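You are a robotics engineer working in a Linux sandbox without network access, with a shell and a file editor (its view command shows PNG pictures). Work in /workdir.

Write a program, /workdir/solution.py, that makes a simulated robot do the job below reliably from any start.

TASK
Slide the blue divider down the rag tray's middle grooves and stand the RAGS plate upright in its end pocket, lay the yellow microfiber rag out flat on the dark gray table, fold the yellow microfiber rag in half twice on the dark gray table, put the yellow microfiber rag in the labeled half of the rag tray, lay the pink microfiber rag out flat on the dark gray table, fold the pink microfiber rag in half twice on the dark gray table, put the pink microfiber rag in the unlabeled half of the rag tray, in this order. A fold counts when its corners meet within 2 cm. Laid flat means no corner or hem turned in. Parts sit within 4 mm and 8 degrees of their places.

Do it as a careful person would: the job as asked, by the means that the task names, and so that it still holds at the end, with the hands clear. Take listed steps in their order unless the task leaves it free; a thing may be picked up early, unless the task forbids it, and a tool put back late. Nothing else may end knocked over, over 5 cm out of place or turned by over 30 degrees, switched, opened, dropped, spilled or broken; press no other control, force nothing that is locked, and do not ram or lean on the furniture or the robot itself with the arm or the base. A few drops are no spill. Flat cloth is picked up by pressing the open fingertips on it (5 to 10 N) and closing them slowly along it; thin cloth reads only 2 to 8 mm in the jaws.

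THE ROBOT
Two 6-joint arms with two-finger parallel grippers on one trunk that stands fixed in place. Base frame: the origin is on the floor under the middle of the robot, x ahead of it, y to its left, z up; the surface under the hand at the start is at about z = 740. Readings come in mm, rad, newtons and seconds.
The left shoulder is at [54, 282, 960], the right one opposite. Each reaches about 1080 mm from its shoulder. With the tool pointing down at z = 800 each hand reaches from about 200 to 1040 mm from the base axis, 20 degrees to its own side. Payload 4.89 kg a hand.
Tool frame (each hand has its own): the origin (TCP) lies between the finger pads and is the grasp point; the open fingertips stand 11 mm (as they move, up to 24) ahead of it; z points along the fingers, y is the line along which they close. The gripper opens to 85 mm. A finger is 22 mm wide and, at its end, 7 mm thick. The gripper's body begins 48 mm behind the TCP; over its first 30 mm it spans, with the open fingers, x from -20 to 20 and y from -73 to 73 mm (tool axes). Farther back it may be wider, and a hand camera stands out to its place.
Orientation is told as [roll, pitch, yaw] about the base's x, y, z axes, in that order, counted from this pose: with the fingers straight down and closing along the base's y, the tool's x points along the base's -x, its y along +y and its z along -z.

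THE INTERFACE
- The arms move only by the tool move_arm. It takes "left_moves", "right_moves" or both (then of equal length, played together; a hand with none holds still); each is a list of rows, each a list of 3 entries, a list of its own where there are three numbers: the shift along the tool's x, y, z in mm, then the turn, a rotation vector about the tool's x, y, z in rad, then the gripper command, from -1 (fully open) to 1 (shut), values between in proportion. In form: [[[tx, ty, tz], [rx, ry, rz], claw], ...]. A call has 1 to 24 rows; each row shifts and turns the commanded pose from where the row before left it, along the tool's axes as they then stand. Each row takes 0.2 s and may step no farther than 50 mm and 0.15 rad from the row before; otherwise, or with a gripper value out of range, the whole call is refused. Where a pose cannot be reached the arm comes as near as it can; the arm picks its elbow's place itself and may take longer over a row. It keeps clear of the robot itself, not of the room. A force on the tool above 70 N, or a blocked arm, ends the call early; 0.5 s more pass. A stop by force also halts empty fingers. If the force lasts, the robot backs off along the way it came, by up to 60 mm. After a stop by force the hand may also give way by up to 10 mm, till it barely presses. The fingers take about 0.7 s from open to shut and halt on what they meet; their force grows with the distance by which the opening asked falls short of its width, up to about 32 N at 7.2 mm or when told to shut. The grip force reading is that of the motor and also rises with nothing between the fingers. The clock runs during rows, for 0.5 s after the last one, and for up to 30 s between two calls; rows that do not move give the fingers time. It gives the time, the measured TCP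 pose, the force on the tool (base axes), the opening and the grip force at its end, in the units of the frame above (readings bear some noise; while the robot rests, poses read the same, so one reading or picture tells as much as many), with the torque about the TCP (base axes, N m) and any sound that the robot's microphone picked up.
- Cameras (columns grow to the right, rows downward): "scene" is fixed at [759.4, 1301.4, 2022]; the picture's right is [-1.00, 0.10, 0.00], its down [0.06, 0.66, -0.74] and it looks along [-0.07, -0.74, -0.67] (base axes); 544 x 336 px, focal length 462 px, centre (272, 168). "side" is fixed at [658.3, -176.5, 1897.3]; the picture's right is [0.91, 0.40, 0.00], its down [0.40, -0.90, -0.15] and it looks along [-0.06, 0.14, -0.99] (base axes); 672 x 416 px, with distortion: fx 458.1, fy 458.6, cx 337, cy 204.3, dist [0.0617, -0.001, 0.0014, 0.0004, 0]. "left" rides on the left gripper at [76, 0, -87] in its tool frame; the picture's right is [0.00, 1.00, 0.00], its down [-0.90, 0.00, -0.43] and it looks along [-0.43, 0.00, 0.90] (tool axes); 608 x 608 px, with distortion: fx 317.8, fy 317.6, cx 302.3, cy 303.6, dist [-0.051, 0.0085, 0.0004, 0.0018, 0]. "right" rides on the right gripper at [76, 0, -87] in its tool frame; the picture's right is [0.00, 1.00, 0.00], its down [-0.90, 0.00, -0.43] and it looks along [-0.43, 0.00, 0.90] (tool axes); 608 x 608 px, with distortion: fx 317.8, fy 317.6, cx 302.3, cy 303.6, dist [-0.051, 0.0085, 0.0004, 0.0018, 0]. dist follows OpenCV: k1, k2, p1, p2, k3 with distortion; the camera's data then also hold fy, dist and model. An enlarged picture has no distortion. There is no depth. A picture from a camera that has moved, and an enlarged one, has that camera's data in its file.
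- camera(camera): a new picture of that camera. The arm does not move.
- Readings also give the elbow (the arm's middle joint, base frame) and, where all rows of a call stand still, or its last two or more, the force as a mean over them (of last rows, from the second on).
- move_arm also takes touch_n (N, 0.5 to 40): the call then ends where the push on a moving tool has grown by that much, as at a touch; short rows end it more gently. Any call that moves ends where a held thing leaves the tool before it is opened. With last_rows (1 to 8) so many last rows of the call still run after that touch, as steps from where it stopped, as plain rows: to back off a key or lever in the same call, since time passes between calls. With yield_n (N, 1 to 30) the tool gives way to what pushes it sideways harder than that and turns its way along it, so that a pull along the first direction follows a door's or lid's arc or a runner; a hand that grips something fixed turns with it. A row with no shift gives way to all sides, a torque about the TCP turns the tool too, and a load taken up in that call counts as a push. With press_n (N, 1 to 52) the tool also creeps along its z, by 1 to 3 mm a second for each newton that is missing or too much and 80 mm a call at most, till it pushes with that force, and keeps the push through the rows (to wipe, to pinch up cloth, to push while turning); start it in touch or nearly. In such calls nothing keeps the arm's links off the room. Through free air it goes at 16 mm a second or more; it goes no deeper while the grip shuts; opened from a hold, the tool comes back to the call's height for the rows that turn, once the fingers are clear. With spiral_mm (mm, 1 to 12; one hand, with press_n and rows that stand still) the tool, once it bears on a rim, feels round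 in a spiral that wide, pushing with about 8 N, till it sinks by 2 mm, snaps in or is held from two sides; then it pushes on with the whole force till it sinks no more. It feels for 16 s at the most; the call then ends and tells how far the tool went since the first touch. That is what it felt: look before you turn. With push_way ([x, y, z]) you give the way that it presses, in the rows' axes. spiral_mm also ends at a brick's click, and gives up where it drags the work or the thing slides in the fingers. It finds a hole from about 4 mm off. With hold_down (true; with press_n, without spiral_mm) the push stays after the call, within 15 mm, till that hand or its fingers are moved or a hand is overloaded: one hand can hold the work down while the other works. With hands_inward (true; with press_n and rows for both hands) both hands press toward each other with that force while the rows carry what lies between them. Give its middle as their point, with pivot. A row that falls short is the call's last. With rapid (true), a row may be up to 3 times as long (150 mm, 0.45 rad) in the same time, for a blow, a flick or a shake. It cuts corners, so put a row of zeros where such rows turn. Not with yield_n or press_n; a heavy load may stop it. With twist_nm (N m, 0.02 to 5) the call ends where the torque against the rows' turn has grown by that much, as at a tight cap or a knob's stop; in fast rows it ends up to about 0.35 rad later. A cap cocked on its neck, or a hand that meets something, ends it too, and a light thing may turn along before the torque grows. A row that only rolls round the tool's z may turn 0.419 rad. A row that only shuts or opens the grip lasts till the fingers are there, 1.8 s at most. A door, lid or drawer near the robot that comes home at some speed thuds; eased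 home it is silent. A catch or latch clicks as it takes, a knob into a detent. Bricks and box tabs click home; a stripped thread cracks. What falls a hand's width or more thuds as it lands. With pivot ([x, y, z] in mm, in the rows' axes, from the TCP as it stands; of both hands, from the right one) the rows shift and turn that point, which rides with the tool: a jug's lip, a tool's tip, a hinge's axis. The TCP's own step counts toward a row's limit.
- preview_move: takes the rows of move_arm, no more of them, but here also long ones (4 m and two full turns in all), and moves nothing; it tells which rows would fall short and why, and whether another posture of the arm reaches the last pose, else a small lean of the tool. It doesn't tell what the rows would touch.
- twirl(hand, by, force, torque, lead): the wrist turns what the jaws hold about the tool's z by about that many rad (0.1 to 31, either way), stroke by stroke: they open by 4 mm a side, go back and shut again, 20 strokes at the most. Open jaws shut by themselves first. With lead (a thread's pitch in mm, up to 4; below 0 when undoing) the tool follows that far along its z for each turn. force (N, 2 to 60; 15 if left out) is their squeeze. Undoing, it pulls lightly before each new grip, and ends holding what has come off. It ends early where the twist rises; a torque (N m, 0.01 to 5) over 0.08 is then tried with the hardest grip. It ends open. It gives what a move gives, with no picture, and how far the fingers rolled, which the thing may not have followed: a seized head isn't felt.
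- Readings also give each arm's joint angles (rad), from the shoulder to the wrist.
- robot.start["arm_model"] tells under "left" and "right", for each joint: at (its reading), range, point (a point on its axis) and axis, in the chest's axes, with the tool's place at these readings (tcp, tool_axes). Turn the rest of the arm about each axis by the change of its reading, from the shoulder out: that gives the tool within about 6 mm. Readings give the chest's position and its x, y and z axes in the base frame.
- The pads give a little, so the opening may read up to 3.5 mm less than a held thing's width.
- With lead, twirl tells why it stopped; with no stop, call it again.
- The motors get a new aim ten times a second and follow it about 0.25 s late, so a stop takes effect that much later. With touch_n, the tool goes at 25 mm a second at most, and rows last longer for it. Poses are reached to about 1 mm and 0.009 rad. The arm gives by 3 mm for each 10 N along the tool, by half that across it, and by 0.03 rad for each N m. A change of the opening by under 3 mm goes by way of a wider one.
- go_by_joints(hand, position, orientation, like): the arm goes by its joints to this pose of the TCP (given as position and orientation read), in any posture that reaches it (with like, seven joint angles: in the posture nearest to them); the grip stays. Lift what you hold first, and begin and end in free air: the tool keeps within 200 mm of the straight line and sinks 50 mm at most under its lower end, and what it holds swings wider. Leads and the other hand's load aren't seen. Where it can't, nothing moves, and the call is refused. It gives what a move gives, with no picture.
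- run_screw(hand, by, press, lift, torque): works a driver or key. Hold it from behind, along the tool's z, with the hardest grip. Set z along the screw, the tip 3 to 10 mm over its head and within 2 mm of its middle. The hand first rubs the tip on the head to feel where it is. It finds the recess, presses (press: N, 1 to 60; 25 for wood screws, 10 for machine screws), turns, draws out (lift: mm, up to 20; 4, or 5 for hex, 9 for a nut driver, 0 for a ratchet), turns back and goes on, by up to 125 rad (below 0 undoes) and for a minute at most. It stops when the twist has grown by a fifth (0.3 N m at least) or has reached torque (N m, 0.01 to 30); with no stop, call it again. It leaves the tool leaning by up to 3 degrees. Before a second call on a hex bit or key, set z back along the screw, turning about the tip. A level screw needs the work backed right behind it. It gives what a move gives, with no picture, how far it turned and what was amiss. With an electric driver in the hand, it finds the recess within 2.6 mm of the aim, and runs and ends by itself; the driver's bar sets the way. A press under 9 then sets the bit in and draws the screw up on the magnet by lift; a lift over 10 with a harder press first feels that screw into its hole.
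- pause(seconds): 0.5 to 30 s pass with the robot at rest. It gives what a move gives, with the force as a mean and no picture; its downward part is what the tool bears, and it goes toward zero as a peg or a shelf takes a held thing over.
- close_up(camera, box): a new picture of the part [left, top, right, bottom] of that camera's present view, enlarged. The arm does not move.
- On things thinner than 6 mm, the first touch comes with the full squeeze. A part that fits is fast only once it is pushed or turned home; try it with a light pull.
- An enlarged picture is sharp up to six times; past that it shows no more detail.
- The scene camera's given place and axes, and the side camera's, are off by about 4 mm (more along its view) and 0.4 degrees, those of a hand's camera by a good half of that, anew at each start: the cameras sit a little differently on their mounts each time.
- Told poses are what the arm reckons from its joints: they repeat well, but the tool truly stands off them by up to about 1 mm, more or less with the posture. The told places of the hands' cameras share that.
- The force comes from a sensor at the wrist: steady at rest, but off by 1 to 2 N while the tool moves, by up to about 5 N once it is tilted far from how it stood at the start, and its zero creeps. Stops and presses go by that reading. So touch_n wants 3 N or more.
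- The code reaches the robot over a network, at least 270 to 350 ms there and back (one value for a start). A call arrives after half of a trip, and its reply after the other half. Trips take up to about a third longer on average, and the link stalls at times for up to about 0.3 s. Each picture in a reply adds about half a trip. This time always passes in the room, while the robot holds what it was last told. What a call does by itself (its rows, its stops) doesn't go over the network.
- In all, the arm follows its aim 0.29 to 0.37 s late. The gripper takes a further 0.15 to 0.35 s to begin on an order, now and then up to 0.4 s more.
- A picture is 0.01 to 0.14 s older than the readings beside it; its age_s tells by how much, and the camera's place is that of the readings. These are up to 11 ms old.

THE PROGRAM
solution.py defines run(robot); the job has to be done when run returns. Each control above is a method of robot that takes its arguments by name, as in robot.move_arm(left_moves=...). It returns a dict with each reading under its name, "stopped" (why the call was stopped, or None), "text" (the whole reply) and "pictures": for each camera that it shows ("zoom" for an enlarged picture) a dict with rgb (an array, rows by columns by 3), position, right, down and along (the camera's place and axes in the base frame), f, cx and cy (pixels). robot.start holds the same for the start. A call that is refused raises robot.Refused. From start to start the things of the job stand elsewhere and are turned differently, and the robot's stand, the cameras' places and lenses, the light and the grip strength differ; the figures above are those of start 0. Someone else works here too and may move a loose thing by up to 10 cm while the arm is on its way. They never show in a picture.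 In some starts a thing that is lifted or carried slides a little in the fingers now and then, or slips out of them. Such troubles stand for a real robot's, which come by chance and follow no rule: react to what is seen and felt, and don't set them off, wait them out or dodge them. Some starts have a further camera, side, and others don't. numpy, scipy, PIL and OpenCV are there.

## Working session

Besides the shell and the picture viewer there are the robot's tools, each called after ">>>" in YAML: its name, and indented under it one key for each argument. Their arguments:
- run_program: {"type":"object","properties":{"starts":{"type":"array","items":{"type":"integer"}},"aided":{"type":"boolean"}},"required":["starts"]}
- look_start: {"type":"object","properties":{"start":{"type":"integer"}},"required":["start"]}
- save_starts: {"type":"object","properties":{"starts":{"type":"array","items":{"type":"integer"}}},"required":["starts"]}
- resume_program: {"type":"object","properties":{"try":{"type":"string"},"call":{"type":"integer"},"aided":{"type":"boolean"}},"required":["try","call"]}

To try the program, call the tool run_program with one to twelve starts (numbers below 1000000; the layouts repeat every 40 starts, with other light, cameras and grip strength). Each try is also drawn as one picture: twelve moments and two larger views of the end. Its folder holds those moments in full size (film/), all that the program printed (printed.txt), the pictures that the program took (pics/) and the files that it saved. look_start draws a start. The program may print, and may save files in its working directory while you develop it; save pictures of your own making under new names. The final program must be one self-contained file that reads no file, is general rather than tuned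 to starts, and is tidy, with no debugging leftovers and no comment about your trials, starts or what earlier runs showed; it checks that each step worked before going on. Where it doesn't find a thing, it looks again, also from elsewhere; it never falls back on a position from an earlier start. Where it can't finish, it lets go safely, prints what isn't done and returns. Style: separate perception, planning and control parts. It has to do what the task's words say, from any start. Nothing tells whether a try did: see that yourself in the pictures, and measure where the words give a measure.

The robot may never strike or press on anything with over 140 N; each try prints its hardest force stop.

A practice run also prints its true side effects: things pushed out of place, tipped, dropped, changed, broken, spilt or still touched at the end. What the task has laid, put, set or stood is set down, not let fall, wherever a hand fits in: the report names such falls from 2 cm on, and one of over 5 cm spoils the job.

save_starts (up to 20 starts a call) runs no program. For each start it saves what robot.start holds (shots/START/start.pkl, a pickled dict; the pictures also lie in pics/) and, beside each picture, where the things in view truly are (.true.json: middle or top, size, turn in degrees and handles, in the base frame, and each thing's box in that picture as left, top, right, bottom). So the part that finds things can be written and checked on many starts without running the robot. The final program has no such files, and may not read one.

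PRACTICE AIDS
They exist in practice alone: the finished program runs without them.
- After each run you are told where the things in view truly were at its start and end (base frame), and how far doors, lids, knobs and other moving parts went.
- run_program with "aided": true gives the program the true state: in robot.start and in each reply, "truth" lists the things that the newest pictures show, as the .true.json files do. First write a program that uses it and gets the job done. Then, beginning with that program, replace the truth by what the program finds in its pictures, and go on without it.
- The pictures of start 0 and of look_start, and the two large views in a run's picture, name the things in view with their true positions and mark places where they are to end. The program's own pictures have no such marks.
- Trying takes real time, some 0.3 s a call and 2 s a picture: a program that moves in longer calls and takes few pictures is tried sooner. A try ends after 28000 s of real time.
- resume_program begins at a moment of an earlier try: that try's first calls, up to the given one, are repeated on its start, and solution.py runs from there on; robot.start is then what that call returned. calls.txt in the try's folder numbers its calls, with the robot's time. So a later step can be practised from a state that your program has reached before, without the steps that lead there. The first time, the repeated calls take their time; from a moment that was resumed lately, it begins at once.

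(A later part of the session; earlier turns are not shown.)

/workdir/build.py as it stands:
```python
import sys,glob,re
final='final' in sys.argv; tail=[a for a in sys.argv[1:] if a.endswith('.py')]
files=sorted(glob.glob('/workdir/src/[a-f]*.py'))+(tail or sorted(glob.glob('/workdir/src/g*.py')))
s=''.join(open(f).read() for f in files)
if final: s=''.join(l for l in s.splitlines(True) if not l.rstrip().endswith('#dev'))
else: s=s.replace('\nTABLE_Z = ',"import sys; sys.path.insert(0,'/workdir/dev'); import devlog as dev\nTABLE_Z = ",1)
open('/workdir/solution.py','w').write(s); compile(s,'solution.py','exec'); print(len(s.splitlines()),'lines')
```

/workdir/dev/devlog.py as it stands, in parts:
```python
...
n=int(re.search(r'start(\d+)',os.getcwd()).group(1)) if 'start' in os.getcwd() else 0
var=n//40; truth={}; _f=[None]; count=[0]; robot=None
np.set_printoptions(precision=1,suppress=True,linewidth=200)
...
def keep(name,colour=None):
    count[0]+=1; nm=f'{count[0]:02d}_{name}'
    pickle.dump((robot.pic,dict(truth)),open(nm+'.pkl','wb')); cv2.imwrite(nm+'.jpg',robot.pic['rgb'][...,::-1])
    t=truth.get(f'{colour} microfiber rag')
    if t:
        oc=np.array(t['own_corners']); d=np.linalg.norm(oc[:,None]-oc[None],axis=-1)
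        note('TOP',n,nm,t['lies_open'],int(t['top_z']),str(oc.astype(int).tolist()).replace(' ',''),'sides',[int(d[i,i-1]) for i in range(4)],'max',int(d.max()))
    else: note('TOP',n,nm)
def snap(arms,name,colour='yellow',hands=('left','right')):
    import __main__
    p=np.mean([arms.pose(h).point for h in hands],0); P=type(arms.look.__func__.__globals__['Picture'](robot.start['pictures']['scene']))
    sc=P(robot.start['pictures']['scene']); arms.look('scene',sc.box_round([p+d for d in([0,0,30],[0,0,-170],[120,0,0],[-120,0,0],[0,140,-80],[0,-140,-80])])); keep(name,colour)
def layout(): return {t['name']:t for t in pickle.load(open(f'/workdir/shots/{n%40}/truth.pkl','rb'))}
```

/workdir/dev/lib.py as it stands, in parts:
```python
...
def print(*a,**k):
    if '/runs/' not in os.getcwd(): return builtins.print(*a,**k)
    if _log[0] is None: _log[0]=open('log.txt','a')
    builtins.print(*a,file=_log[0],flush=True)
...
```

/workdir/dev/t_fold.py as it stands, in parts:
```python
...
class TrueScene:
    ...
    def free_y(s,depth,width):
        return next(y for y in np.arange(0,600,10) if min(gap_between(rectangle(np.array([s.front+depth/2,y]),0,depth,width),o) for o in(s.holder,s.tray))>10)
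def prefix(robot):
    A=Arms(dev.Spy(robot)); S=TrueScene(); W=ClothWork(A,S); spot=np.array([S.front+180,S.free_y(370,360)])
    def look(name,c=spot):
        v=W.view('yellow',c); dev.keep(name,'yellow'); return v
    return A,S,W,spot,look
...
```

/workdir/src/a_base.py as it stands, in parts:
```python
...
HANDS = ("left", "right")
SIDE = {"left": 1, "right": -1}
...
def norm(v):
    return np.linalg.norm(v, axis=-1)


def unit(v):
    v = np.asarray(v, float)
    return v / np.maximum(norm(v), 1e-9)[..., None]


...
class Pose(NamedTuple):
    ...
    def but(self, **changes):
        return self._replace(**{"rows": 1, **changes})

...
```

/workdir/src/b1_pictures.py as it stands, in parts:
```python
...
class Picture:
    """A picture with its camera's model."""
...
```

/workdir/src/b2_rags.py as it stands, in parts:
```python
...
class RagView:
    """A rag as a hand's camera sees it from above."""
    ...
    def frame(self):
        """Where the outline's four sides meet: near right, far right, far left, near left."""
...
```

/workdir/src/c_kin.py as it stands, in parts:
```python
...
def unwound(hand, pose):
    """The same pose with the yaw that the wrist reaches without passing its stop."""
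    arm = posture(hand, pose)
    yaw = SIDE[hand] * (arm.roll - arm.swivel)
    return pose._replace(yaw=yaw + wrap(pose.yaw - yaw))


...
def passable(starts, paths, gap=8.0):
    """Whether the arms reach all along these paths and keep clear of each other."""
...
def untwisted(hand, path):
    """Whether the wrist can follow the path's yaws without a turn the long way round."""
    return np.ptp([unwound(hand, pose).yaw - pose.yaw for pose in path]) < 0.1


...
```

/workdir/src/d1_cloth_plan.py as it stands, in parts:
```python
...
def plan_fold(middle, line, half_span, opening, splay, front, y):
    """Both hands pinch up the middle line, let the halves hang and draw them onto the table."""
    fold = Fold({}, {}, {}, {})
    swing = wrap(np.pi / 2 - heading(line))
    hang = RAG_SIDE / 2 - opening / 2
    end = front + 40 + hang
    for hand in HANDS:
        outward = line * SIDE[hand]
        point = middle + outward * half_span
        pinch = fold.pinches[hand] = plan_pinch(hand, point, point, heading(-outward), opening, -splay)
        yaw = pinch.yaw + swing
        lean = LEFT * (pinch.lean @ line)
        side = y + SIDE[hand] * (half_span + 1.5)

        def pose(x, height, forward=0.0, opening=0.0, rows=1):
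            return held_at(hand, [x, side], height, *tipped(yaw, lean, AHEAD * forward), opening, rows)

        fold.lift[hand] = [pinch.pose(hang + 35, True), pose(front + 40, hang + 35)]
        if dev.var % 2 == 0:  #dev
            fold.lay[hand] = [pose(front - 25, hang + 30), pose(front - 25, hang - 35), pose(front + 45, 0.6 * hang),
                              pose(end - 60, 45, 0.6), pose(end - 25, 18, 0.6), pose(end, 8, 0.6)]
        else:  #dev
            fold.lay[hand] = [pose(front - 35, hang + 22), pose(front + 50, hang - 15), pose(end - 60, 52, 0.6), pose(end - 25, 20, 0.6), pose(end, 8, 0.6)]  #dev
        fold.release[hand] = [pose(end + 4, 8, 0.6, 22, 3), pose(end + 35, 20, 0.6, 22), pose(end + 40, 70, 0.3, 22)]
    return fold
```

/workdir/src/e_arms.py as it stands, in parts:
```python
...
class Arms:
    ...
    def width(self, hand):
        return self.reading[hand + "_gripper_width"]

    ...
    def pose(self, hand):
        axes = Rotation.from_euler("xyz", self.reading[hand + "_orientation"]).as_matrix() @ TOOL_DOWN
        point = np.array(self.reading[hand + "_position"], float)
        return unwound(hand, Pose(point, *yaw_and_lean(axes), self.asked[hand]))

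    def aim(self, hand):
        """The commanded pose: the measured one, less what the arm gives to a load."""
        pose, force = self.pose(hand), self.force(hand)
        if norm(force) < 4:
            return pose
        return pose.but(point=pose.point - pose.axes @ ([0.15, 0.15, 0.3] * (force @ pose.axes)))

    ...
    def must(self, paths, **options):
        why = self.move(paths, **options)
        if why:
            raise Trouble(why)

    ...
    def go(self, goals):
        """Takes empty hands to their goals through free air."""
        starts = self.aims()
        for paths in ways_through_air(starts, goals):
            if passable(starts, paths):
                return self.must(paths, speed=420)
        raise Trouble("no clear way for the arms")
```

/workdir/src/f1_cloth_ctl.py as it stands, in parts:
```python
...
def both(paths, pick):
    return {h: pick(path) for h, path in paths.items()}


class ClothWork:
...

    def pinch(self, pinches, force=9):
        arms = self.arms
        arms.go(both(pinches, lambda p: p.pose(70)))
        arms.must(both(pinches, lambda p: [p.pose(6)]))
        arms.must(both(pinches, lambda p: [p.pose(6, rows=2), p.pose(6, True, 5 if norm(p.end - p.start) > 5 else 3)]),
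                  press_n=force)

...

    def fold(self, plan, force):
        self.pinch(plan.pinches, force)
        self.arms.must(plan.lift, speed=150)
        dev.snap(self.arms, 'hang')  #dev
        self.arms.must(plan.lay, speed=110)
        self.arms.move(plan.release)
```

View /workdir/v/a.png

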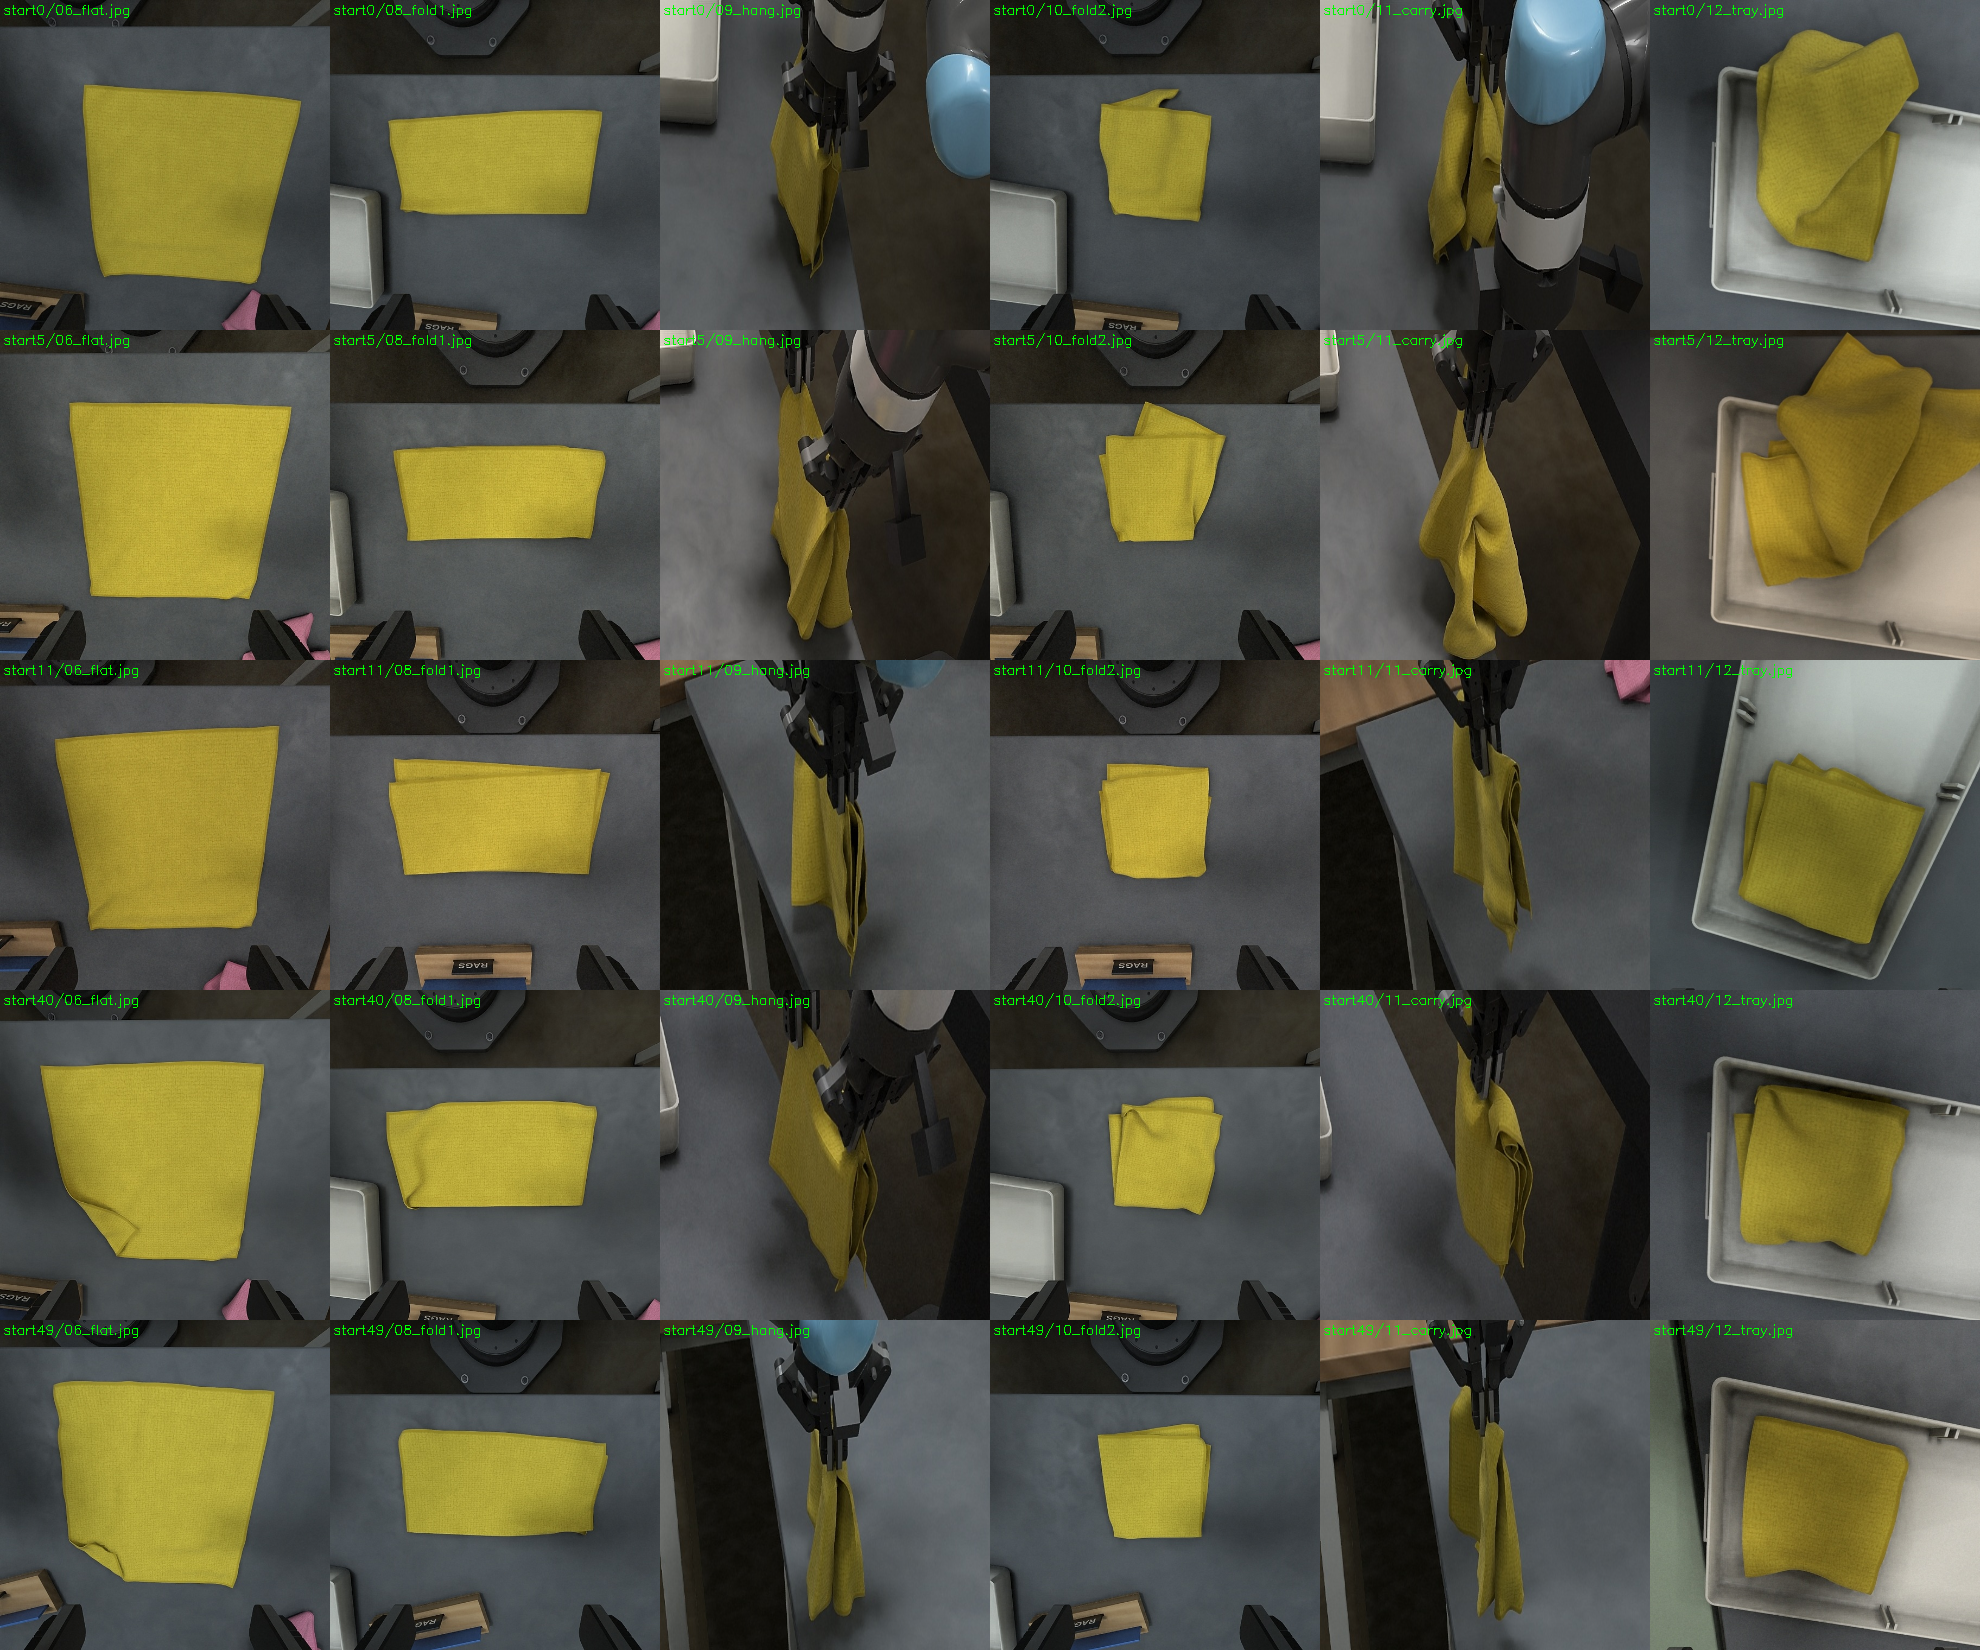

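```bash
cd /workdir && for s in 0 5 11 40 49; do echo "== $s"; sed -n '/06_flat/,/10_fold2/p' runs/011_start$s/log.txt | grep -E "pinch|fold:|TOP" | cut -c1-200; done; tail -45 runs/011_start5/calls.txt | cut -c1-100
```

```text
== 0
TOP 0 06_flat 0.98 752 [[480,459,742],[462,169,741],[754,166,750],[762,440,752]] sides [282, 290, 292, 274] max 404
[142.9 #57] pinch:631 n=7 l [622, 424, 831] F[-0.3, -0.2, 0.6] w50.4 r [607, 188, 830] F[-0.3, -0.7, -0.2] w49.9
[144.5 #58] pinch:632 n=2 l [623, 423, 767] F[0.0, 0.5, 1.2] w50.4 r [607, 188, 768] F[0.1, -0.2, -0.1] w49.9
[147.7 #59] pinch:633 n=5 press_n l [623, 425, 765] F[1.4, -0.1, 7.3] w2.9 r [607, 190, 765] F[-1.0, 1.6, 10.2] w3.6
[151.8 #60] fold:661 n=15 l [450, 240, 921] F[0.3, -1.5, -0.2] w2.9 r [450, 1, 919] F[0.4, 0.2, -0.7] w3.1
TOP 0 07_hang 0.11 911 [[437,260,765],[451,-30,779],[454,-25,781],[453,256,771]] sides [17, 290, 6, 281] max 290
[157.4 #62] fold:663 n=20 l [587, 239, 772] F[-1.5, -2.3, -1.1] w2.9 r [586, 0, 771] F[1.3, 0.4, 0.2] w3.1
[159.8 #63] fold:664 n=7 l [620, 240, 839] F[-0.4, -0.3, -0.8] w22.3 r [620, 0, 839] F[0.6, -0.3, -0.1] w22.1
TOP 0 08_fold1 0.48 768 [[444,258,752],[455,-32,743],[454,-29,741],[443,259,741]] sides [11, 290, 3, 288] max 291
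[166.6 #66] pinch:631 n=12 l [462, 116, 832] F[-0.1, 0.0, 1.8] w56.9 r [572, 120, 832] F[1.1, -0.3, 0.1] w56.9
[168.0 #67] pinch:632 n=2 l [463, 116, 767] F[0.1, 0.2, 1.8] w56.9 r [574, 119, 769] F[0.6, -0.2, 0.1] w56.9
[170.8 #68] pinch:633 n=5 press_n l [465, 114, 768] F[0.8, 0.9, 14.4] w10.3 r [572, 120, 767] F[-0.1, 0.9, 16.1] w4.3
[175.6 #69] fold:661 n=19 l [451, 137, 919] F[-0.2, -6.2, 0.7] w2.9 r [451, 23, 918] F[-0.1, 5.0, -0.2] w3.6
TOP 0 09_hang 0.11 913 [[466,151,788],[466,142,770],[465,102,741],[474,49,743]] sides [111, 20, 49, 53] max 111
[181.1 #71] fold:663 n=20 l [583, 138, 774] F[-0.8, -7.0, 0.1] w2.9 r [583, 22, 774] F[0.3, 4.7, 0.3] w3.1
[183.6 #72] fold:664 n=7 l [616, 138, 840] F[-0.5, -1.2, -0.7] w21.6 r [617, 21, 839] F[0.3, 0.0, -0.5] w22.3
TOP 0 10_fold2 0.28 773 [[473,150,741],[450,153,741],[419,106,743],[460,59,745]] sides [92, 23, 56, 62] max 94
== 5
TOP 5 06_flat 1.0 749 [[458,246,741],[453,-47,741],[741,-57,746],[749,230,749]] sides [291, 293, 288, 287] max 414
[124.2 #53] pinch:631 n=7 l [598, 212, 832] F[0.3, 0.4, -0.1] w50.4 r [595, -25, 831] F[0.0, -0.6, 1.1] w49.6
[125.8 #54] pinch:632 n=2 l [600, 210, 767] F[-0.2, 0.0, 0.2] w50.4 r [598, -25, 767] F[0.0, -0.7, 0.8] w49.6
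[128.4 #55] pinch:633 n=5 press_n l [600, 211, 766] F[-1.2, -0.2, 10.8] w2.9 r [596, -24, 766] F[-2.0, 1.6, 11.7] w8.0
[131.7 #56] fold:661 n=12 l [451, 119, 920] F[0.3, -1.8, -0.3] w2.9 r [452, -119, 919] F[-0.2, 1.7, 0.6] w2.9
TOP 5 07_hang 0.08 908 [[453,153,780],[451,-139,776],[453,-147,774],[483,130,778]] sides [37, 292, 8, 278] max 300
[137.2 #58] fold:663 n=20 l [586, 120, 771] F[-0.4, -0.8, 0.7] w2.9 r [587, -119, 773] F[-1.2, 0.5, -1.4] w2.9
[139.6 #59] fold:664 n=7 l [620, 120, 838] F[0.0, 0.3, -0.2] w21.7 r [620, -120, 839] F[-0.6, -1.0, -0.8] w21.7
TOP 5 08_fold1 0.46 759 [[459,152,741],[457,-139,744],[458,-145,744],[468,138,741]] sides [16, 291, 6, 283] max 297
[146.1 #62] pinch:631 n=12 l [572, 4, 832] F[0.1, 0.3, 0.4] w56.0 r [461, 4, 831] F[0.0, -0.1, 1.5] w56.0
[147.5 #63] pinch:632 n=2 l [572, 4, 768] F[-0.1, 0.0, 0.4] w56.0 r [462, 5, 769] F[0.0, -0.1, 2.0] w56.0
[150.7 #64] pinch:633 n=5 press_n l [571, 3, 768] F[1.0, 1.4, 16.0] w6.1 r [464, 4, 769] F[-0.6, 0.8, 13.9] w8.0
[155.3 #65] fold:661 n=18 l [451, 59, 918] F[-0.5, 0.9, 0.4] w4.4 r [450, -58, 918] F[0.7, -0.1, 2.0] w3.6
TOP 5 09_hang 0.08 911 [[446,-62,765],[441,-70,784],[470,-42,741],[457,-28,746]] sides [40, 21, 58, 19] max 58
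[160.7 #67] fold:663 n=20 l [582, 58, 774] F[-1.0, -0.1, 2.3] w4.0 r [583, -58, 773] F[-0.3, -1.4, -0.8] w3.6
[163.4 #68] fold:664 n=7 l [616, 58, 840] F[-0.5, -0.1, 0.5] w22.0 r [617, -58, 842] F[0.1, -1.6, 0.6] w22.0
TOP 5 10_fold2 0.29 772 [[440,-69,741],[463,-81,745],[399,-14,741],[405,-10,744]] sides [68, 26, 92, 7] max 92
== 11
TOP 11 06_flat 1.0 751 [[393,408,741],[407,115,741],[693,126,749],[689,416,741]] sides [296, 293, 286, 290] max 412
[134.6 #57] pinch:631 n=7 l [540, 383, 832] F[-0.4, -0.4, -0.1] w50.4 r [549, 147, 831] F[0.0, -0.1, 0.3] w49.9
[136.0 #58] pinch:632 n=2 l [538, 381, 767] F[-0.2, 0.1, 0.6] w50.4 r [548, 146, 768] F[-0.3, -0.1, 1.0] w49.9
[139.1 #59] pinch:633 n=5 press_n l [539, 382, 766] F[0.8, 0.1, 5.7] w3.5 r [548, 147, 765] F[-2.7, 0.3, 9.9] w4.4
[143.7 #60] fold:661 n=17 l [402, 118, 918] F[-0.2, 0.3, -0.3] w2.0 r [400, -120, 917] F[0.2, 0.2, 0.0] w2.4
TOP 11 07_hang 0.08 909 [[396,143,761],[403,-145,776],[410,-134,746],[400,156,765]] sides [14, 288, 32, 290] max 301
[149.2 #62] fold:663 n=20 l [538, 120, 773] F[0.5, 0.5, 2.5] w2.0 r [537, -119, 772] F[-0.7, -0.5, -0.4] w2.0
[151.6 #63] fold:664 n=7 l [571, 120, 838] F[0.2, 0.5, 0.9] w21.6 r [570, -120, 838] F[0.3, 0.1, -0.4] w22.0
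TOP 11 08_fold1 0.53 755 [[392,144,751],[406,-145,741],[378,-134,741],[397,157,753]] sides [14, 289, 30, 291] max 302
[158.1 #66] pinch:631 n=12 l [514, -1, 832] F[0.2, 0.3, 1.9] w55.7 r [403, 1, 832] F[-0.1, 0.2, 0.5] w56.3
[159.4 #67] pinch:632 n=2 l [514, 0, 769] F[0.3, 0.9, 0.9] w55.7 r [404, 1, 769] F[0.0, 0.4, 0.9] w56.3
[163.4 #68] pinch:633 n=5 press_n l [513, -1, 768] F[-1.4, -0.5, 15.7] w4.0 r [405, 1, 768] F[2.9, 2.1, 6.6] w3.5
[168.3 #69] fold:661 n=19 l [401, 56, 920] F[0.1, -7.1, -0.6] w2.9 r [401, -55, 917] F[-0.4, 7.6, 0.5] w3.5
TOP 11 09_hang 0.08 918 [[394,-68,778],[412,-41,782],[392,-76,790],[390,-61,759]] sides [20, 32, 41, 34] max 41
[173.9 #71] fold:663 n=20 l [533, 57, 774] F[1.5, -8.5, 2.1] w2.9 r [533, -57, 774] F[-1.0, 9.3, 0.0] w3.5
[176.2 #72] fold:664 n=7 l [568, 60, 840] F[0.6, 0.1, 0.3] w22.0 r [567, -59, 840] F[-0.6, 0.1, -0.5] w21.6
TOP 11 10_fold2 0.27 778 [[404,-71,743],[447,-38,746],[417,-78,741],[384,-62,745]] sides [22, 54, 50, 36] max 67
== 40
TOP 40 06_flat 0.91 768 [[449,409,741],[448,116,741],[681,234,746],[735,406,749]] sides [286, 293, 261, 180] max 408
[132.1 #57] pinch:631 n=7 l [596, 387, 831] F[0.0, 0.1, 0.2] w50.5 r [596, 150, 831] F[0.3, -0.7, -0.5] w49.9
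[133.4 #58] pinch:632 n=2 l [597, 387, 767] F[0.0, -0.1, -0.4] w50.5 r [597, 151, 768] F[0.9, 0.3, 0.4] w49.9
[136.6 #59] pinch:633 n=5 press_n l [597, 387, 766] F[-2.7, 0.2, 10.4] w6.8 r [598, 151, 766] F[1.4, 0.6, 10.4] w5.6
[140.1 #60] fold:661 n=13 l [452, 240, 921] F[-0.2, 0.2, -0.2] w2.5 r [452, 0, 921] F[0.8, 0.2, -1.2] w2.8
TOP 40 07_hang 0.13 914 [[466,253,767],[451,-35,777],[514,-11,797],[474,246,768]] sides [10, 288, 70, 261] max 288
[145.3 #62] fold:663 n=19 l [586, 240, 772] F[0.3, -0.6, -2.0] w2.5 r [587, 1, 772] F[0.0, -0.3, -0.2] w2.8
[147.7 #63] fold:664 n=7 l [620, 239, 838] F[0.1, 0.3, -1.6] w22.3 r [620, 0, 838] F[-0.3, -0.3, -0.4] w22.3
TOP 40 08_fold1 0.48 763 [[448,258,748],[453,-32,741],[503,4,741],[450,244,748]] sides [14, 290, 61, 245] max 290
[153.9 #66] pinch:631 n=12 l [464, 111, 832] F[-0.4, 0.3, 0.9] w56.1 r [576, 115, 832] F[0.3, -1.5, -0.2] w56.4
[155.2 #67] pinch:632 n=2 l [465, 110, 768] F[-0.3, 0.4, 0.9] w56.1 r [575, 115, 768] F[-0.3, 0.0, -0.1] w56.4
[157.9 #68] pinch:633 n=5 press_n l [467, 111, 768] F[-1.1, 1.2, 15.1] w10.5 r [574, 115, 767] F[-0.7, -3.5, 16.4] w11.2
[162.7 #69] fold:661 n=19 l [451, 136, 919] F[0.3, -4.1, 1.6] w3.7 r [451, 22, 918] F[-0.3, 4.8, -1.0] w9.6
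TOP 40 09_hang 0.09 919 [[450,153,782],[437,171,786],[457,145,764],[451,143,773]] sides [13, 22, 39, 11] max 39
[167.9 #71] fold:663 n=19 l [584, 139, 776] F[-0.1, -6.2, 1.9] w4.0 r [583, 23, 774] F[-0.7, 5.6, 0.3] w9.6
[170.4 #72] fold:664 n=7 l [616, 138, 840] F[0.3, 0.1, 0.0] w22.0 r [617, 21, 840] F[-0.1, 0.5, -0.6] w22.0
TOP 40 10_fold2 0.28 768 [[469,162,741],[459,176,741],[439,159,741],[463,134,751]] sides [30, 17, 26, 36] max 43
== 49
TOP 49 06_flat 0.94 761 [[689,300,751],[397,324,741],[390,36,741],[610,78,743]] sides [235, 293, 288, 223] max 398
[132.9 #58] pinch:631 n=7 l [541, 288, 831] F[-0.2, 0.4, 0.8] w49.9 r [527, 50, 829] F[-0.2, 0.3, 0.5] w49.6
[134.2 #59] pinch:632 n=2 l [540, 288, 767] F[-0.3, 0.3, 0.6] w49.9 r [529, 53, 768] F[0.0, 0.3, 0.8] w49.9
[137.0 #60] pinch:633 n=5 press_n l [541, 288, 766] F[-2.3, 0.1, 9.5] w5.5 r [530, 52, 765] F[0.1, -0.2, 6.3] w2.9
[140.7 #61] fold:661 n=14 l [401, 119, 920] F[0.6, 0.0, 0.4] w2.4 r [401, -119, 921] F[-0.2, 0.8, 0.2] w2.9
TOP 49 07_hang 0.11 911 [[420,150,783],[409,147,778],[405,-133,766],[426,-119,778]] sides [269, 12, 280, 27] max 283
[145.8 #63] fold:663 n=19 l [537, 120, 772] F[-0.4, -0.4, 2.1] w2.4 r [538, -119, 772] F[0.4, -1.4, 0.2] w2.9
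[148.2 #64] fold:664 n=7 l [569, 120, 839] F[-0.3, -0.1, 1.0] w22.3 r [570, -120, 838] F[-0.5, 0.2, 0.2] w22.3
TOP 49 08_fold1 0.49 770 [[425,161,741],[409,155,741],[395,-132,741],[410,-117,741]] sides [278, 17, 287, 21] max 294
[154.4 #67] pinch:631 n=12 l [415, 11, 833] F[0.5, -0.6, -1.0] w55.9 r [525, 0, 832] F[-0.2, -0.9, 0.9] w56.4
[155.7 #68] pinch:632 n=2 l [415, 10, 768] F[0.3, -0.1, -0.2] w55.9 r [525, 1, 768] F[-0.1, -0.4, 1.0] w56.4
[158.7 #69] pinch:633 n=5 press_n l [418, 10, 769] F[0.7, 2.0, 17.6] w6.0 r [525, 2, 767] F[0.3, -0.4, 16.1] w3.6
[163.2 #70] fold:661 n=18 l [399, 57, 918] F[-1.3, -4.3, -0.3] w4.0 r [400, -57, 919] F[0.3, 3.5, 0.9] w3.1
TOP 49 09_hang 0.1 917 [[394,57,765],[401,71,778],[390,66,778],[409,50,790]] sides [29, 20, 12, 27] max 29
[168.3 #72] fold:663 n=19 l [533, 58, 774] F[-1.2, -6.3, 2.7] w4.0 r [534, -58, 775] F[-0.2, 4.0, 1.5] w3.1
[170.6 #73] fold:664 n=7 l [567, 59, 840] F[-1.0, -0.7, 0.9] w22.3 r [567, -59, 839] F[-0.5, -0.9, 0.4] w22.1
TOP 49 10_fold2 0.28 763 [[388,55,753],[412,74,753],[404,64,744],[414,48,745]] sides [28, 30, 15, 18] max 30
37 87.8 s move_arm
38 89.3 s move_arm
39 92.6 s move_arm
40 95.2 s move_arm
41 98.2 s move_arm
42 103.9 s move_arm
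43 105.3 s move_arm
44 107.5 s move_arm
45 109.7 s move_arm
46 110.0 s close_up
47 112.5 s move_arm
48 113.8 s move_arm
49 117.2 s move_arm
50 118.5 s move_arm
51 121.3 s move_arm
52 121.6 s close_up
53 124.2 s move_arm
54 125.8 s move_arm
55 128.4 s move_arm
56 131.7 s move_arm
57 132.1 s close_up
58 137.2 s move_arm
59 139.6 s move_arm
60 142.1 s move_arm
61 142.5 s close_up
62 146.1 s move_arm
63 147.5 s move_arm
64 150.7 s move_arm
65 155.3 s move_arm
66 155.6 s close_up
67 160.7 s move_arm
68 163.4 s move_arm
69 166.0 s move_arm
70 166.3 s close_up
71 169.2 s move_arm
72 171.6 s move_arm
73 173.0 s move_arm
74 176.7 s move_arm
75 180.9 s move_arm
76 181.3 s close_up
77 186.4 s move_arm
78 189.6 s move_arm
79 192.2 s move_arm
80 194.5 s move_arm
81 194.9 s close_up
```

```bash
cd /workdir && cat >> dev/devlog.py <<'EOF'
def ticket(name='/workdir/tmp/ticket'):
    import fcntl
    with open(name,'r+') as f:
        fcntl.flock(f,fcntl.LOCK_EX); k=int(f.read() or 0); f.seek(0); f.write(str(k+1)); f.truncate()
    return k
def scene_start(): return pickle.load(open(f'/workdir/shots/{n%40}/start.pkl','rb'))
def corners(colour='yellow'): return np.array(truth[f'{colour} microfiber rag']['own_corners'])
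def result(*a):
    with open('/workdir/tmp/results.txt','a') as f: print(os.path.basename(os.getcwd()),*a,file=f)
EOF
python3 - <<'EOF'
s=open('/workdir/dev/devlog.py').read()
s=s.replace("""P=type(arms.look.__func__.__globals__['Picture'](robot.start['pictures']['scene']))
    sc=P(robot.start['pictures']['scene'])""","""P=arms.look.__func__.__globals__['Picture']
    sc=P((robot.start if 'scene' in robot.start.get('pictures',{}) else scene_start())['pictures']['scene'])""").replace("    import __main__\n","")
open('/workdir/dev/devlog.py','w').write(s)
EOF
sed -n '1,13p' dev/t_fold.py > dev/head.py
cat dev/head.py > dev/t_p2.py; cat >> dev/t_p2.py <<'EOF'
def run(robot):
    A,S,W,spot,look=prefix(robot); k=dev.ticket(); t0=__import__('time').time()
    F,w,n=[(12,56,12),(25,56,12),(40,56,12),(6,56,12)][k%4]
    y=S.free_y(230,340); c=np.array([S.front+130,y])
    v=look('fold1',c); q=v.frame(); c0=dev.corners(); line=unit(q[1]+q[2]-q[0]-q[3])
    for sg in(1,-1):
        f=plan_fold(q.mean(0),line*sg,50,w,.27,S.front,y); path={h:[f.pinches[h].pose(5)]+f.lift[h]+f.lay[h] for h in HANDS}
        if all(untwisted(h,path[h]) for h in HANDS) and passable({h:unwound(h,path[h][0]) for h in HANDS},path): break
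    P=f.pinches; A.go(both(P,lambda p:p.pose(70))); A.must(both(P,lambda p:[p.pose(6)]))
    A.must(both(P,lambda p:[p.pose(6,rows=4)]),press_n=F); m0=[A.reading[h+'_moment'] for h in HANDS]
    A.must({h:[A.aim(h).but(opening=w),A.aim(h).but(opening=0,rows=n,point=A.aim(h).point+P[h].pose(6,True).point-P[h].pose(6).point)] for h in HANDS},press_n=F)
    dev.snap(A,'pinch'); d=(dev.corners()-c0)
    dev.result(k,(F,w,n),'moved',d[:,1].astype(int),'w',[A.width(h) for h in HANDS],m0,int(t0)%10000,int(__import__('time').time()-t0))
EOF
echo 0 > tmp/ticket; python3 build.py dev/t_p2.py
```

```text
690 lines
```

>>> resume_program:
  try: "011_start5"
  call: 60
  aided: true

```text
start 5: the program crashed; ended at 142 s after 0 calls; force stops 0; side effects: none; picture: runs/012_start5/film.png
truly, at the start (base frame, mm): rag tray middle [577.0, -434.0, 765.0], turned -10.0 degrees; tray divider middle [821.0, -219.0, 775.0], turned -91.0 degrees; label plate middle [777.0, -218.0, 775.0], turned -91.0 degrees; yellow microfiber rag middle [505.0, 171.0, 756.0], its own corners [[546.0, 241.0, 741.0], [463.0, 176.0, 763.0], [439.0, 50.0, 743.0], [585.0, 208.0, 742.0]], 29% lying open; dark gray table top [700.0, -155.0, 740.0], turned -90.0 degrees; labeled half of the rag tray top [562.0, -524.0, 743.0], turned -10.0 degrees; pink microfiber rag middle [788.0, 116.0, 763.0], its own corners [[846.0, 201.0, 741.0], [790.0, 142.0, 741.0], [868.0, 11.0, 754.0], [722.0, 134.0, 741.0]], 30% lying open; unlabeled half of the rag tray top [594.0, -335.0, 743.0], turned -10.0 degrees; divider holder middle [799.0, -219.0, 754.0], turned -91.0 degrees
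truly, at the end (base frame, mm): rag tray middle [577.0, -434.0, 765.0], turned -10.0 degrees; tray divider middle [821.0, -219.0, 775.0], turned -91.0 degrees; label plate middle [777.0, -218.0, 775.0], turned -91.0 degrees; yellow microfiber rag middle [522.0, 4.0, 743.0], its own corners [[459.0, 152.0, 741.0], [457.0, -139.0, 744.0], [458.0, -145.0, 744.0], [468.0, 138.0, 741.0]], 46% lying open; dark gray table top [700.0, -155.0, 740.0], turned -90.0 degrees; labeled half of the rag tray top [562.0, -524.0, 743.0], turned -10.0 degrees; pink microfiber rag middle [877.0, 333.0, 761.0], its own corners [[919.0, 422.0, 759.0], [920.0, 317.0, 741.0], [928.0, 231.0, 742.0], [825.0, 343.0, 741.0]], 21% lying open; unlabeled half of the rag tray top [594.0, -335.0, 743.0], turned -10.0 degrees; divider holder middle [799.0, -219.0, 754.0], turned -91.0 degrees
Traceback (most recent call last):
  File "solution.py", line 679, in run
    A,S,W,spot,look=prefix(robot); k=dev.ticket(); t0=__import__('time').time()
    ^^^^^^^^^^^^^^^
TypeError: cannot unpack non-iterable NoneType object
```

>>> resume_program:
  try: "011_start5"
  call: 60
  aided: true

```text
start 5: the program crashed; ended at 142 s after 0 calls; force stops 0; side effects: none; picture: runs/013_start5/film.png
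truly, at the start (base frame, mm): rag tray middle [577.0, -434.0, 765.0], turned -10.0 degrees; tray divider middle [821.0, -219.0, 775.0], turned -91.0 degrees; label plate middle [777.0, -218.0, 775.0], turned -91.0 degrees; yellow microfiber rag middle [505.0, 171.0, 756.0], its own corners [[546.0, 241.0, 741.0], [463.0, 176.0, 763.0], [439.0, 50.0, 743.0], [585.0, 208.0, 742.0]], 29% lying open; dark gray table top [700.0, -155.0, 740.0], turned -90.0 degrees; labeled half of the rag tray top [562.0, -524.0, 743.0], turned -10.0 degrees; pink microfiber rag middle [788.0, 116.0, 763.0], its own corners [[846.0, 201.0, 741.0], [790.0, 142.0, 741.0], [868.0, 11.0, 754.0], [722.0, 134.0, 741.0]], 30% lying open; unlabeled half of the rag tray top [594.0, -335.0, 743.0], turned -10.0 degrees; divider holder middle [799.0, -219.0, 754.0], turned -91.0 degrees
truly, at the end (base frame, mm): rag tray middle [577.0, -434.0, 765.0], turned -10.0 degrees; tray divider middle [821.0, -219.0, 775.0], turned -91.0 degrees; label plate middle [777.0, -218.0, 775.0], turned -91.0 degrees; yellow microfiber rag middle [522.0, 4.0, 743.0], its own corners [[459.0, 152.0, 741.0], [457.0, -139.0, 744.0], [458.0, -145.0, 744.0], [468.0, 138.0, 741.0]], 46% lying open; dark gray table top [700.0, -155.0, 740.0], turned -90.0 degrees; labeled half of the rag tray top [562.0, -524.0, 743.0], turned -10.0 degrees; pink microfiber rag middle [877.0, 333.0, 761.0], its own corners [[919.0, 422.0, 759.0], [920.0, 317.0, 741.0], [928.0, 231.0, 742.0], [825.0, 343.0, 741.0]], 21% lying open; unlabeled half of the rag tray top [594.0, -335.0, 743.0], turned -10.0 degrees; divider holder middle [799.0, -219.0, 754.0], turned -91.0 degrees
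Traceback (most recent call last):
  File "solution.py", line 679, in run
    A,S,W,spot,look=prefix(robot); k=dev.ticket(); t0=__import__('time').time()
    ^^^^^^^^^^^^^^^
TypeError: cannot unpack non-iterable NoneType object
```

```bash
cd /workdir; cat tmp/results.txt
```

```text
cat: tmp/results.txt: No such file or directory
```

```bash
cd /workdir && sed -n '1,14p' dev/t_fold.py > dev/head.py; tail -3 dev/head.py; (cat dev/head.py; sed -n '14,$p' dev/t_p2.py) > dev/t.tmp && mv dev/t.tmp dev/t_p2.py; sed -n '10,18p' dev/t_p2.py; python3 build.py dev/t_p2.py; cat dev/fake.py; ls -la --time-style=full-iso runs/012_start5 runs/013_start5 | head -30
```

```text
    def look(name,c=spot):
        v=W.view('yellow',c); dev.keep(name,'yellow'); return v
    return A,S,W,spot,look
def prefix(robot):
    A=Arms(dev.Spy(robot)); S=TrueScene(); W=ClothWork(A,S); spot=np.array([S.front+180,S.free_y(370,360)])
    def look(name,c=spot):
        v=W.view('yellow',c); dev.keep(name,'yellow'); return v
    return A,S,W,spot,look
def run(robot):
    A,S,W,spot,look=prefix(robot); k=dev.ticket(); t0=__import__('time').time()
    F,w,n=[(12,56,12),(25,56,12),(40,56,12),(6,56,12)][k%4]
    y=S.free_y(230,340); c=np.array([S.front+130,y])
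691 lines
"kinematic stand-in for the robot, to shake out coding slips"
import numpy as np,pickle
from scipy.spatial.transform import Rotation as Rot
R0=np.diag([-1.,1,-1])
class Fake:
    Refused=RuntimeError
    def __init__(s,n,pics):
        s.start=pickle.load(open(f'/workdir/shots/{n}/start.pkl','rb')); s.r=dict(s.start); s.pics=pics
    def move_arm(s,**kw):
        r=s.r=dict(s.r,text='',stopped=None,pictures={})
        for h in('left','right'):
            rows=kw.get(h+'_moves')
            if not rows: continue
            assert len(rows)<=24
            p=np.array(r[h+'_position']); R=Rot.from_euler('xyz',r[h+'_orientation']).as_matrix()@R0; k=3 if kw.get('rapid') else 1
            for t,w,c in rows:
                assert np.linalg.norm(t)<=50*k and np.linalg.norm(w)<=.15*k,(t,w)
                p=p+R@t; R=R@Rot.from_rotvec(w).as_matrix()
            r[h+'_position']=p.tolist(); r[h+'_orientation']=Rot.from_matrix(R@R0).as_euler('xyz').tolist(); r[h+'_gripper_width']=round(max(3,42.5*(1-c)),1)
        r['clock']+=.2*len(rows or kw.get('left_moves'))+.85
        return r
    def close_up(s,camera,box): return s.pics(camera)
    def preview_move(s,**kw): return {'text':'every row is in reach'}
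runs/012_start5:
total 1324
drwxr-xr-x  3 agent agent    4096 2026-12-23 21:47:38.953267078 +0000 .
drwxr-xr-x 86 agent agent    4096 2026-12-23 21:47:55.157267670 +0000 ..
-rw-r--r--  1 agent agent    1147 1970-01-01 00:00:00.000000000 +0000 calls.txt
drwxr-xr-x  2 agent agent    4096 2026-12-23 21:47:38.945267078 +0000 film
-rw-r--r--  1 agent agent 1299425 1970-01-01 00:00:00.000000000 +0000 film.png
-rw-r--r--  1 agent agent     445 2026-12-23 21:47:28.361266691 +0000 printed.txt
-rw-r--r--  1 agent agent   29507 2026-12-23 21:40:44.970582365 +0000 solution.py

runs/013_start5:
total 804
drwxr-xr-x  3 agent agent   4096 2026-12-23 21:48:08.881268172 +0000 .
drwxr-xr-x 86 agent agent   4096 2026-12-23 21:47:55.157267670 +0000 ..
-rw-r--r--  1 agent agent   1147 1970-01-01 00:00:00.000000000 +0000 calls.txt
drwxr-xr-x  2 agent agent   4096 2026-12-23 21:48:08.877268172 +0000 film
-rw-r--r--  1 agent agent 769473 1970-01-01 00:00:00.000000000 +0000 film.png
-rw-r--r--  1 agent agent    445 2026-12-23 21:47:57.393267752 +0000 printed.txt
-rw-r--r--  1 agent agent  29507 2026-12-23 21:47:55.160542474 +0000 solution.py
```

>>> resume_program:
  try: "011_start5"
  call: 60
  aided: true

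```text
start 5: the program ran to its end; ended at 162 s after 7 calls; force stops 0; side effects: yellow rag is still touched; picture: runs/014_start5/film.png
truly, at the start (base frame, mm): rag tray middle [577.0, -434.0, 765.0], turned -10.0 degrees; tray divider middle [821.0, -219.0, 775.0], turned -91.0 degrees; label plate middle [777.0, -218.0, 775.0], turned -91.0 degrees; yellow microfiber rag middle [505.0, 171.0, 756.0], its own corners [[546.0, 241.0, 741.0], [463.0, 176.0, 763.0], [439.0, 50.0, 743.0], [585.0, 208.0, 742.0]], 29% lying open; dark gray table top [700.0, -155.0, 740.0], turned -90.0 degrees; labeled half of the rag tray top [562.0, -524.0, 743.0], turned -10.0 degrees; pink microfiber rag middle [788.0, 116.0, 763.0], its own corners [[846.0, 201.0, 741.0], [790.0, 142.0, 741.0], [868.0, 11.0, 754.0], [722.0, 134.0, 741.0]], 30% lying open; unlabeled half of the rag tray top [594.0, -335.0, 743.0], turned -10.0 degrees; divider holder middle [799.0, -219.0, 754.0], turned -91.0 degrees
truly, at the end (base frame, mm): rag tray middle [577.0, -434.0, 765.0], turned -10.0 degrees; tray divider middle [821.0, -219.0, 775.0], turned -91.0 degrees; label plate middle [777.0, -218.0, 775.0], turned -91.0 degrees; yellow microfiber rag middle [521.0, 3.0, 745.0], its own corners [[453.0, 117.0, 743.0], [458.0, -113.0, 743.0], [462.0, -125.0, 745.0], [461.0, 113.0, 741.0]], 38% lying open; dark gray table top [700.0, -155.0, 740.0], turned -90.0 degrees; labeled half of the rag tray top [562.0, -524.0, 743.0], turned -10.0 degrees; pink microfiber rag middle [877.0, 333.0, 761.0], its own corners [[919.0, 422.0, 759.0], [920.0, 317.0, 741.0], [928.0, 231.0, 742.0], [825.0, 343.0, 741.0]], 21% lying open; unlabeled half of the rag tray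 top [594.0, -335.0, 743.0], turned -10.0 degrees; divider holder middle [799.0, -219.0, 754.0], turned -91.0 degrees
```

```bash
cd /workdir; cat tmp/results.txt
```

```text
014_start5 0 (12, 56, 12) moved [-35  26  20 -25] w [6.1, 4.8] [[-0.07, -0.09, 0.02], [-0.06, 0.12, 0.0]] 2516 56
```

```bash
cd /workdir && python3 - <<'EOF'
s=open('src/d1_cloth_plan.py').read()
s=s.replace("side = y + SIDE[hand] * (half_span + 1.5)","side = y + SIDE[hand] * half_span * 1.01")
s=s.replace("if dev.var % 2 == 0:  #dev","if dev.opt.get('edge',1):  #dev")
open('src/d1_cloth_plan.py','w').write(s)
s=open('src/f1_cloth_ctl.py').read()
s=s.replace("""    def pinch(self, pinches, force=9):""","""    def pinch(self, pinches, force=9, rows=5):""")
s=s.replace("""[p.pose(6, rows=2), p.pose(6, True, 5 if norm(p.end - p.start) > 5 else 3)]),
                  press_n=force)""","""[p.pose(6, rows=4), p.pose(6, True, rows)]), press_n=force)""")
s=s.replace("""    def fold(self, plan, force):
        self.pinch(plan.pinches, force)
""","""    def fold(self, plan, force, rows=12):
        self.pinch(plan.pinches, force, rows)
        dev.snap(self.arms, 'pinch')  #dev
""")
open('src/f1_cloth_ctl.py','w').write(s)
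s=open('dev/devlog.py').read()
s=s.replace("var=n//40;","var=n//40; opt={}; seen={};").replace("oc=np.array(t['own_corners']);","oc=seen[name]=np.array(t['own_corners']);")
s+='''
def cached(run,name):
    import glob
    return pickle.load(open(glob.glob(f'/workdir/runs/{run}/*_{name}.pkl')[0],'rb'))
def spread(c): return int(np.linalg.norm(c[:,None]-c[None],axis=-1).max())
def rel(c): return str((c-c.mean(0)).round().astype(int).tolist()).replace(' ','')
'''
open('dev/devlog.py','w').write(s)
EOF
cat dev/head.py > dev/t_p2.py; cat >> dev/t_p2.py <<'EOF'
def run(robot):
    A,S,W,spot,look=prefix(robot); k=dev.ticket()
    F,w,n,e=[(12,56,12,1),(25,56,12,0),(12,76,16,0),(6,56,12,1)][k%4]; dev.opt['edge']=e
    y=S.free_y(230,340); c=np.array([S.front+130,y]); pic,tr=dev.cached(f'011_start{dev.n}','fold1')
    v=RagView(Picture(pic),'yellow',c); q=v.frame(); c0=np.array(tr[Y]['own_corners']); line=unit(q[1]+q[2]-q[0]-q[3])
    for sg in(1,-1):
        f=plan_fold(q.mean(0),line*sg,50,w,.27,S.front,y); path={h:[f.pinches[h].pose(5)]+f.lift[h]+f.lay[h] for h in HANDS}
        if all(untwisted(h,path[h]) for h in HANDS) and passable({h:unwound(h,path[h][0]) for h in HANDS},path): break
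    W.fold(f,F,n); look('fold2',c); s=dev.seen
    dev.result((F,w,n,e),'moved',(s['pinch']-c0)[:,1].astype(int),'hang',dev.rel(s['hang']),'end',dev.rel(s['fold2']),dev.spread(s['fold2']))
EOF
echo 0 > tmp/ticket; python3 build.py dev/t_p2.py
```

```text
688 lines
```

>>> resume_program:
  try: "011_start5"
  call: 60
  aided: true

```text
start 5: the program ran to its end; ended at 170 s after 10 calls; force stops 0; side effects: none; picture: runs/015_start5/film.png
truly, at the start (base frame, mm): rag tray middle [577.0, -434.0, 765.0], turned -10.0 degrees; tray divider middle [821.0, -219.0, 775.0], turned -91.0 degrees; label plate middle [777.0, -218.0, 775.0], turned -91.0 degrees; yellow microfiber rag middle [505.0, 171.0, 756.0], its own corners [[546.0, 241.0, 741.0], [463.0, 176.0, 763.0], [439.0, 50.0, 743.0], [585.0, 208.0, 742.0]], 29% lying open; dark gray table top [700.0, -155.0, 740.0], turned -90.0 degrees; labeled half of the rag tray top [562.0, -524.0, 743.0], turned -10.0 degrees; pink microfiber rag middle [788.0, 116.0, 763.0], its own corners [[846.0, 201.0, 741.0], [790.0, 142.0, 741.0], [868.0, 11.0, 754.0], [722.0, 134.0, 741.0]], 30% lying open; unlabeled half of the rag tray top [594.0, -335.0, 743.0], turned -10.0 degrees; divider holder middle [799.0, -219.0, 754.0], turned -91.0 degrees
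truly, at the end (base frame, mm): rag tray middle [577.0, -434.0, 765.0], turned -10.0 degrees; tray divider middle [821.0, -219.0, 775.0], turned -91.0 degrees; label plate middle [777.0, -218.0, 775.0], turned -91.0 degrees; yellow microfiber rag middle [515.0, -5.0, 748.0], its own corners [[452.0, -78.0, 744.0], [467.0, -65.0, 741.0], [438.0, -69.0, 741.0], [447.0, -66.0, 744.0]], 26% lying open; dark gray table top [700.0, -155.0, 740.0], turned -90.0 degrees; labeled half of the rag tray top [562.0, -524.0, 743.0], turned -10.0 degrees; pink microfiber rag middle [877.0, 333.0, 761.0], its own corners [[919.0, 422.0, 759.0], [920.0, 317.0, 741.0], [928.0, 231.0, 742.0], [825.0, 343.0, 741.0]], 21% lying open; unlabeled half of the rag tray top [594.0, -335.0, 743.0], turned -10.0 degrees; divider holder middle [799.0, -219.0, 754.0], turned -91.0 degrees
```

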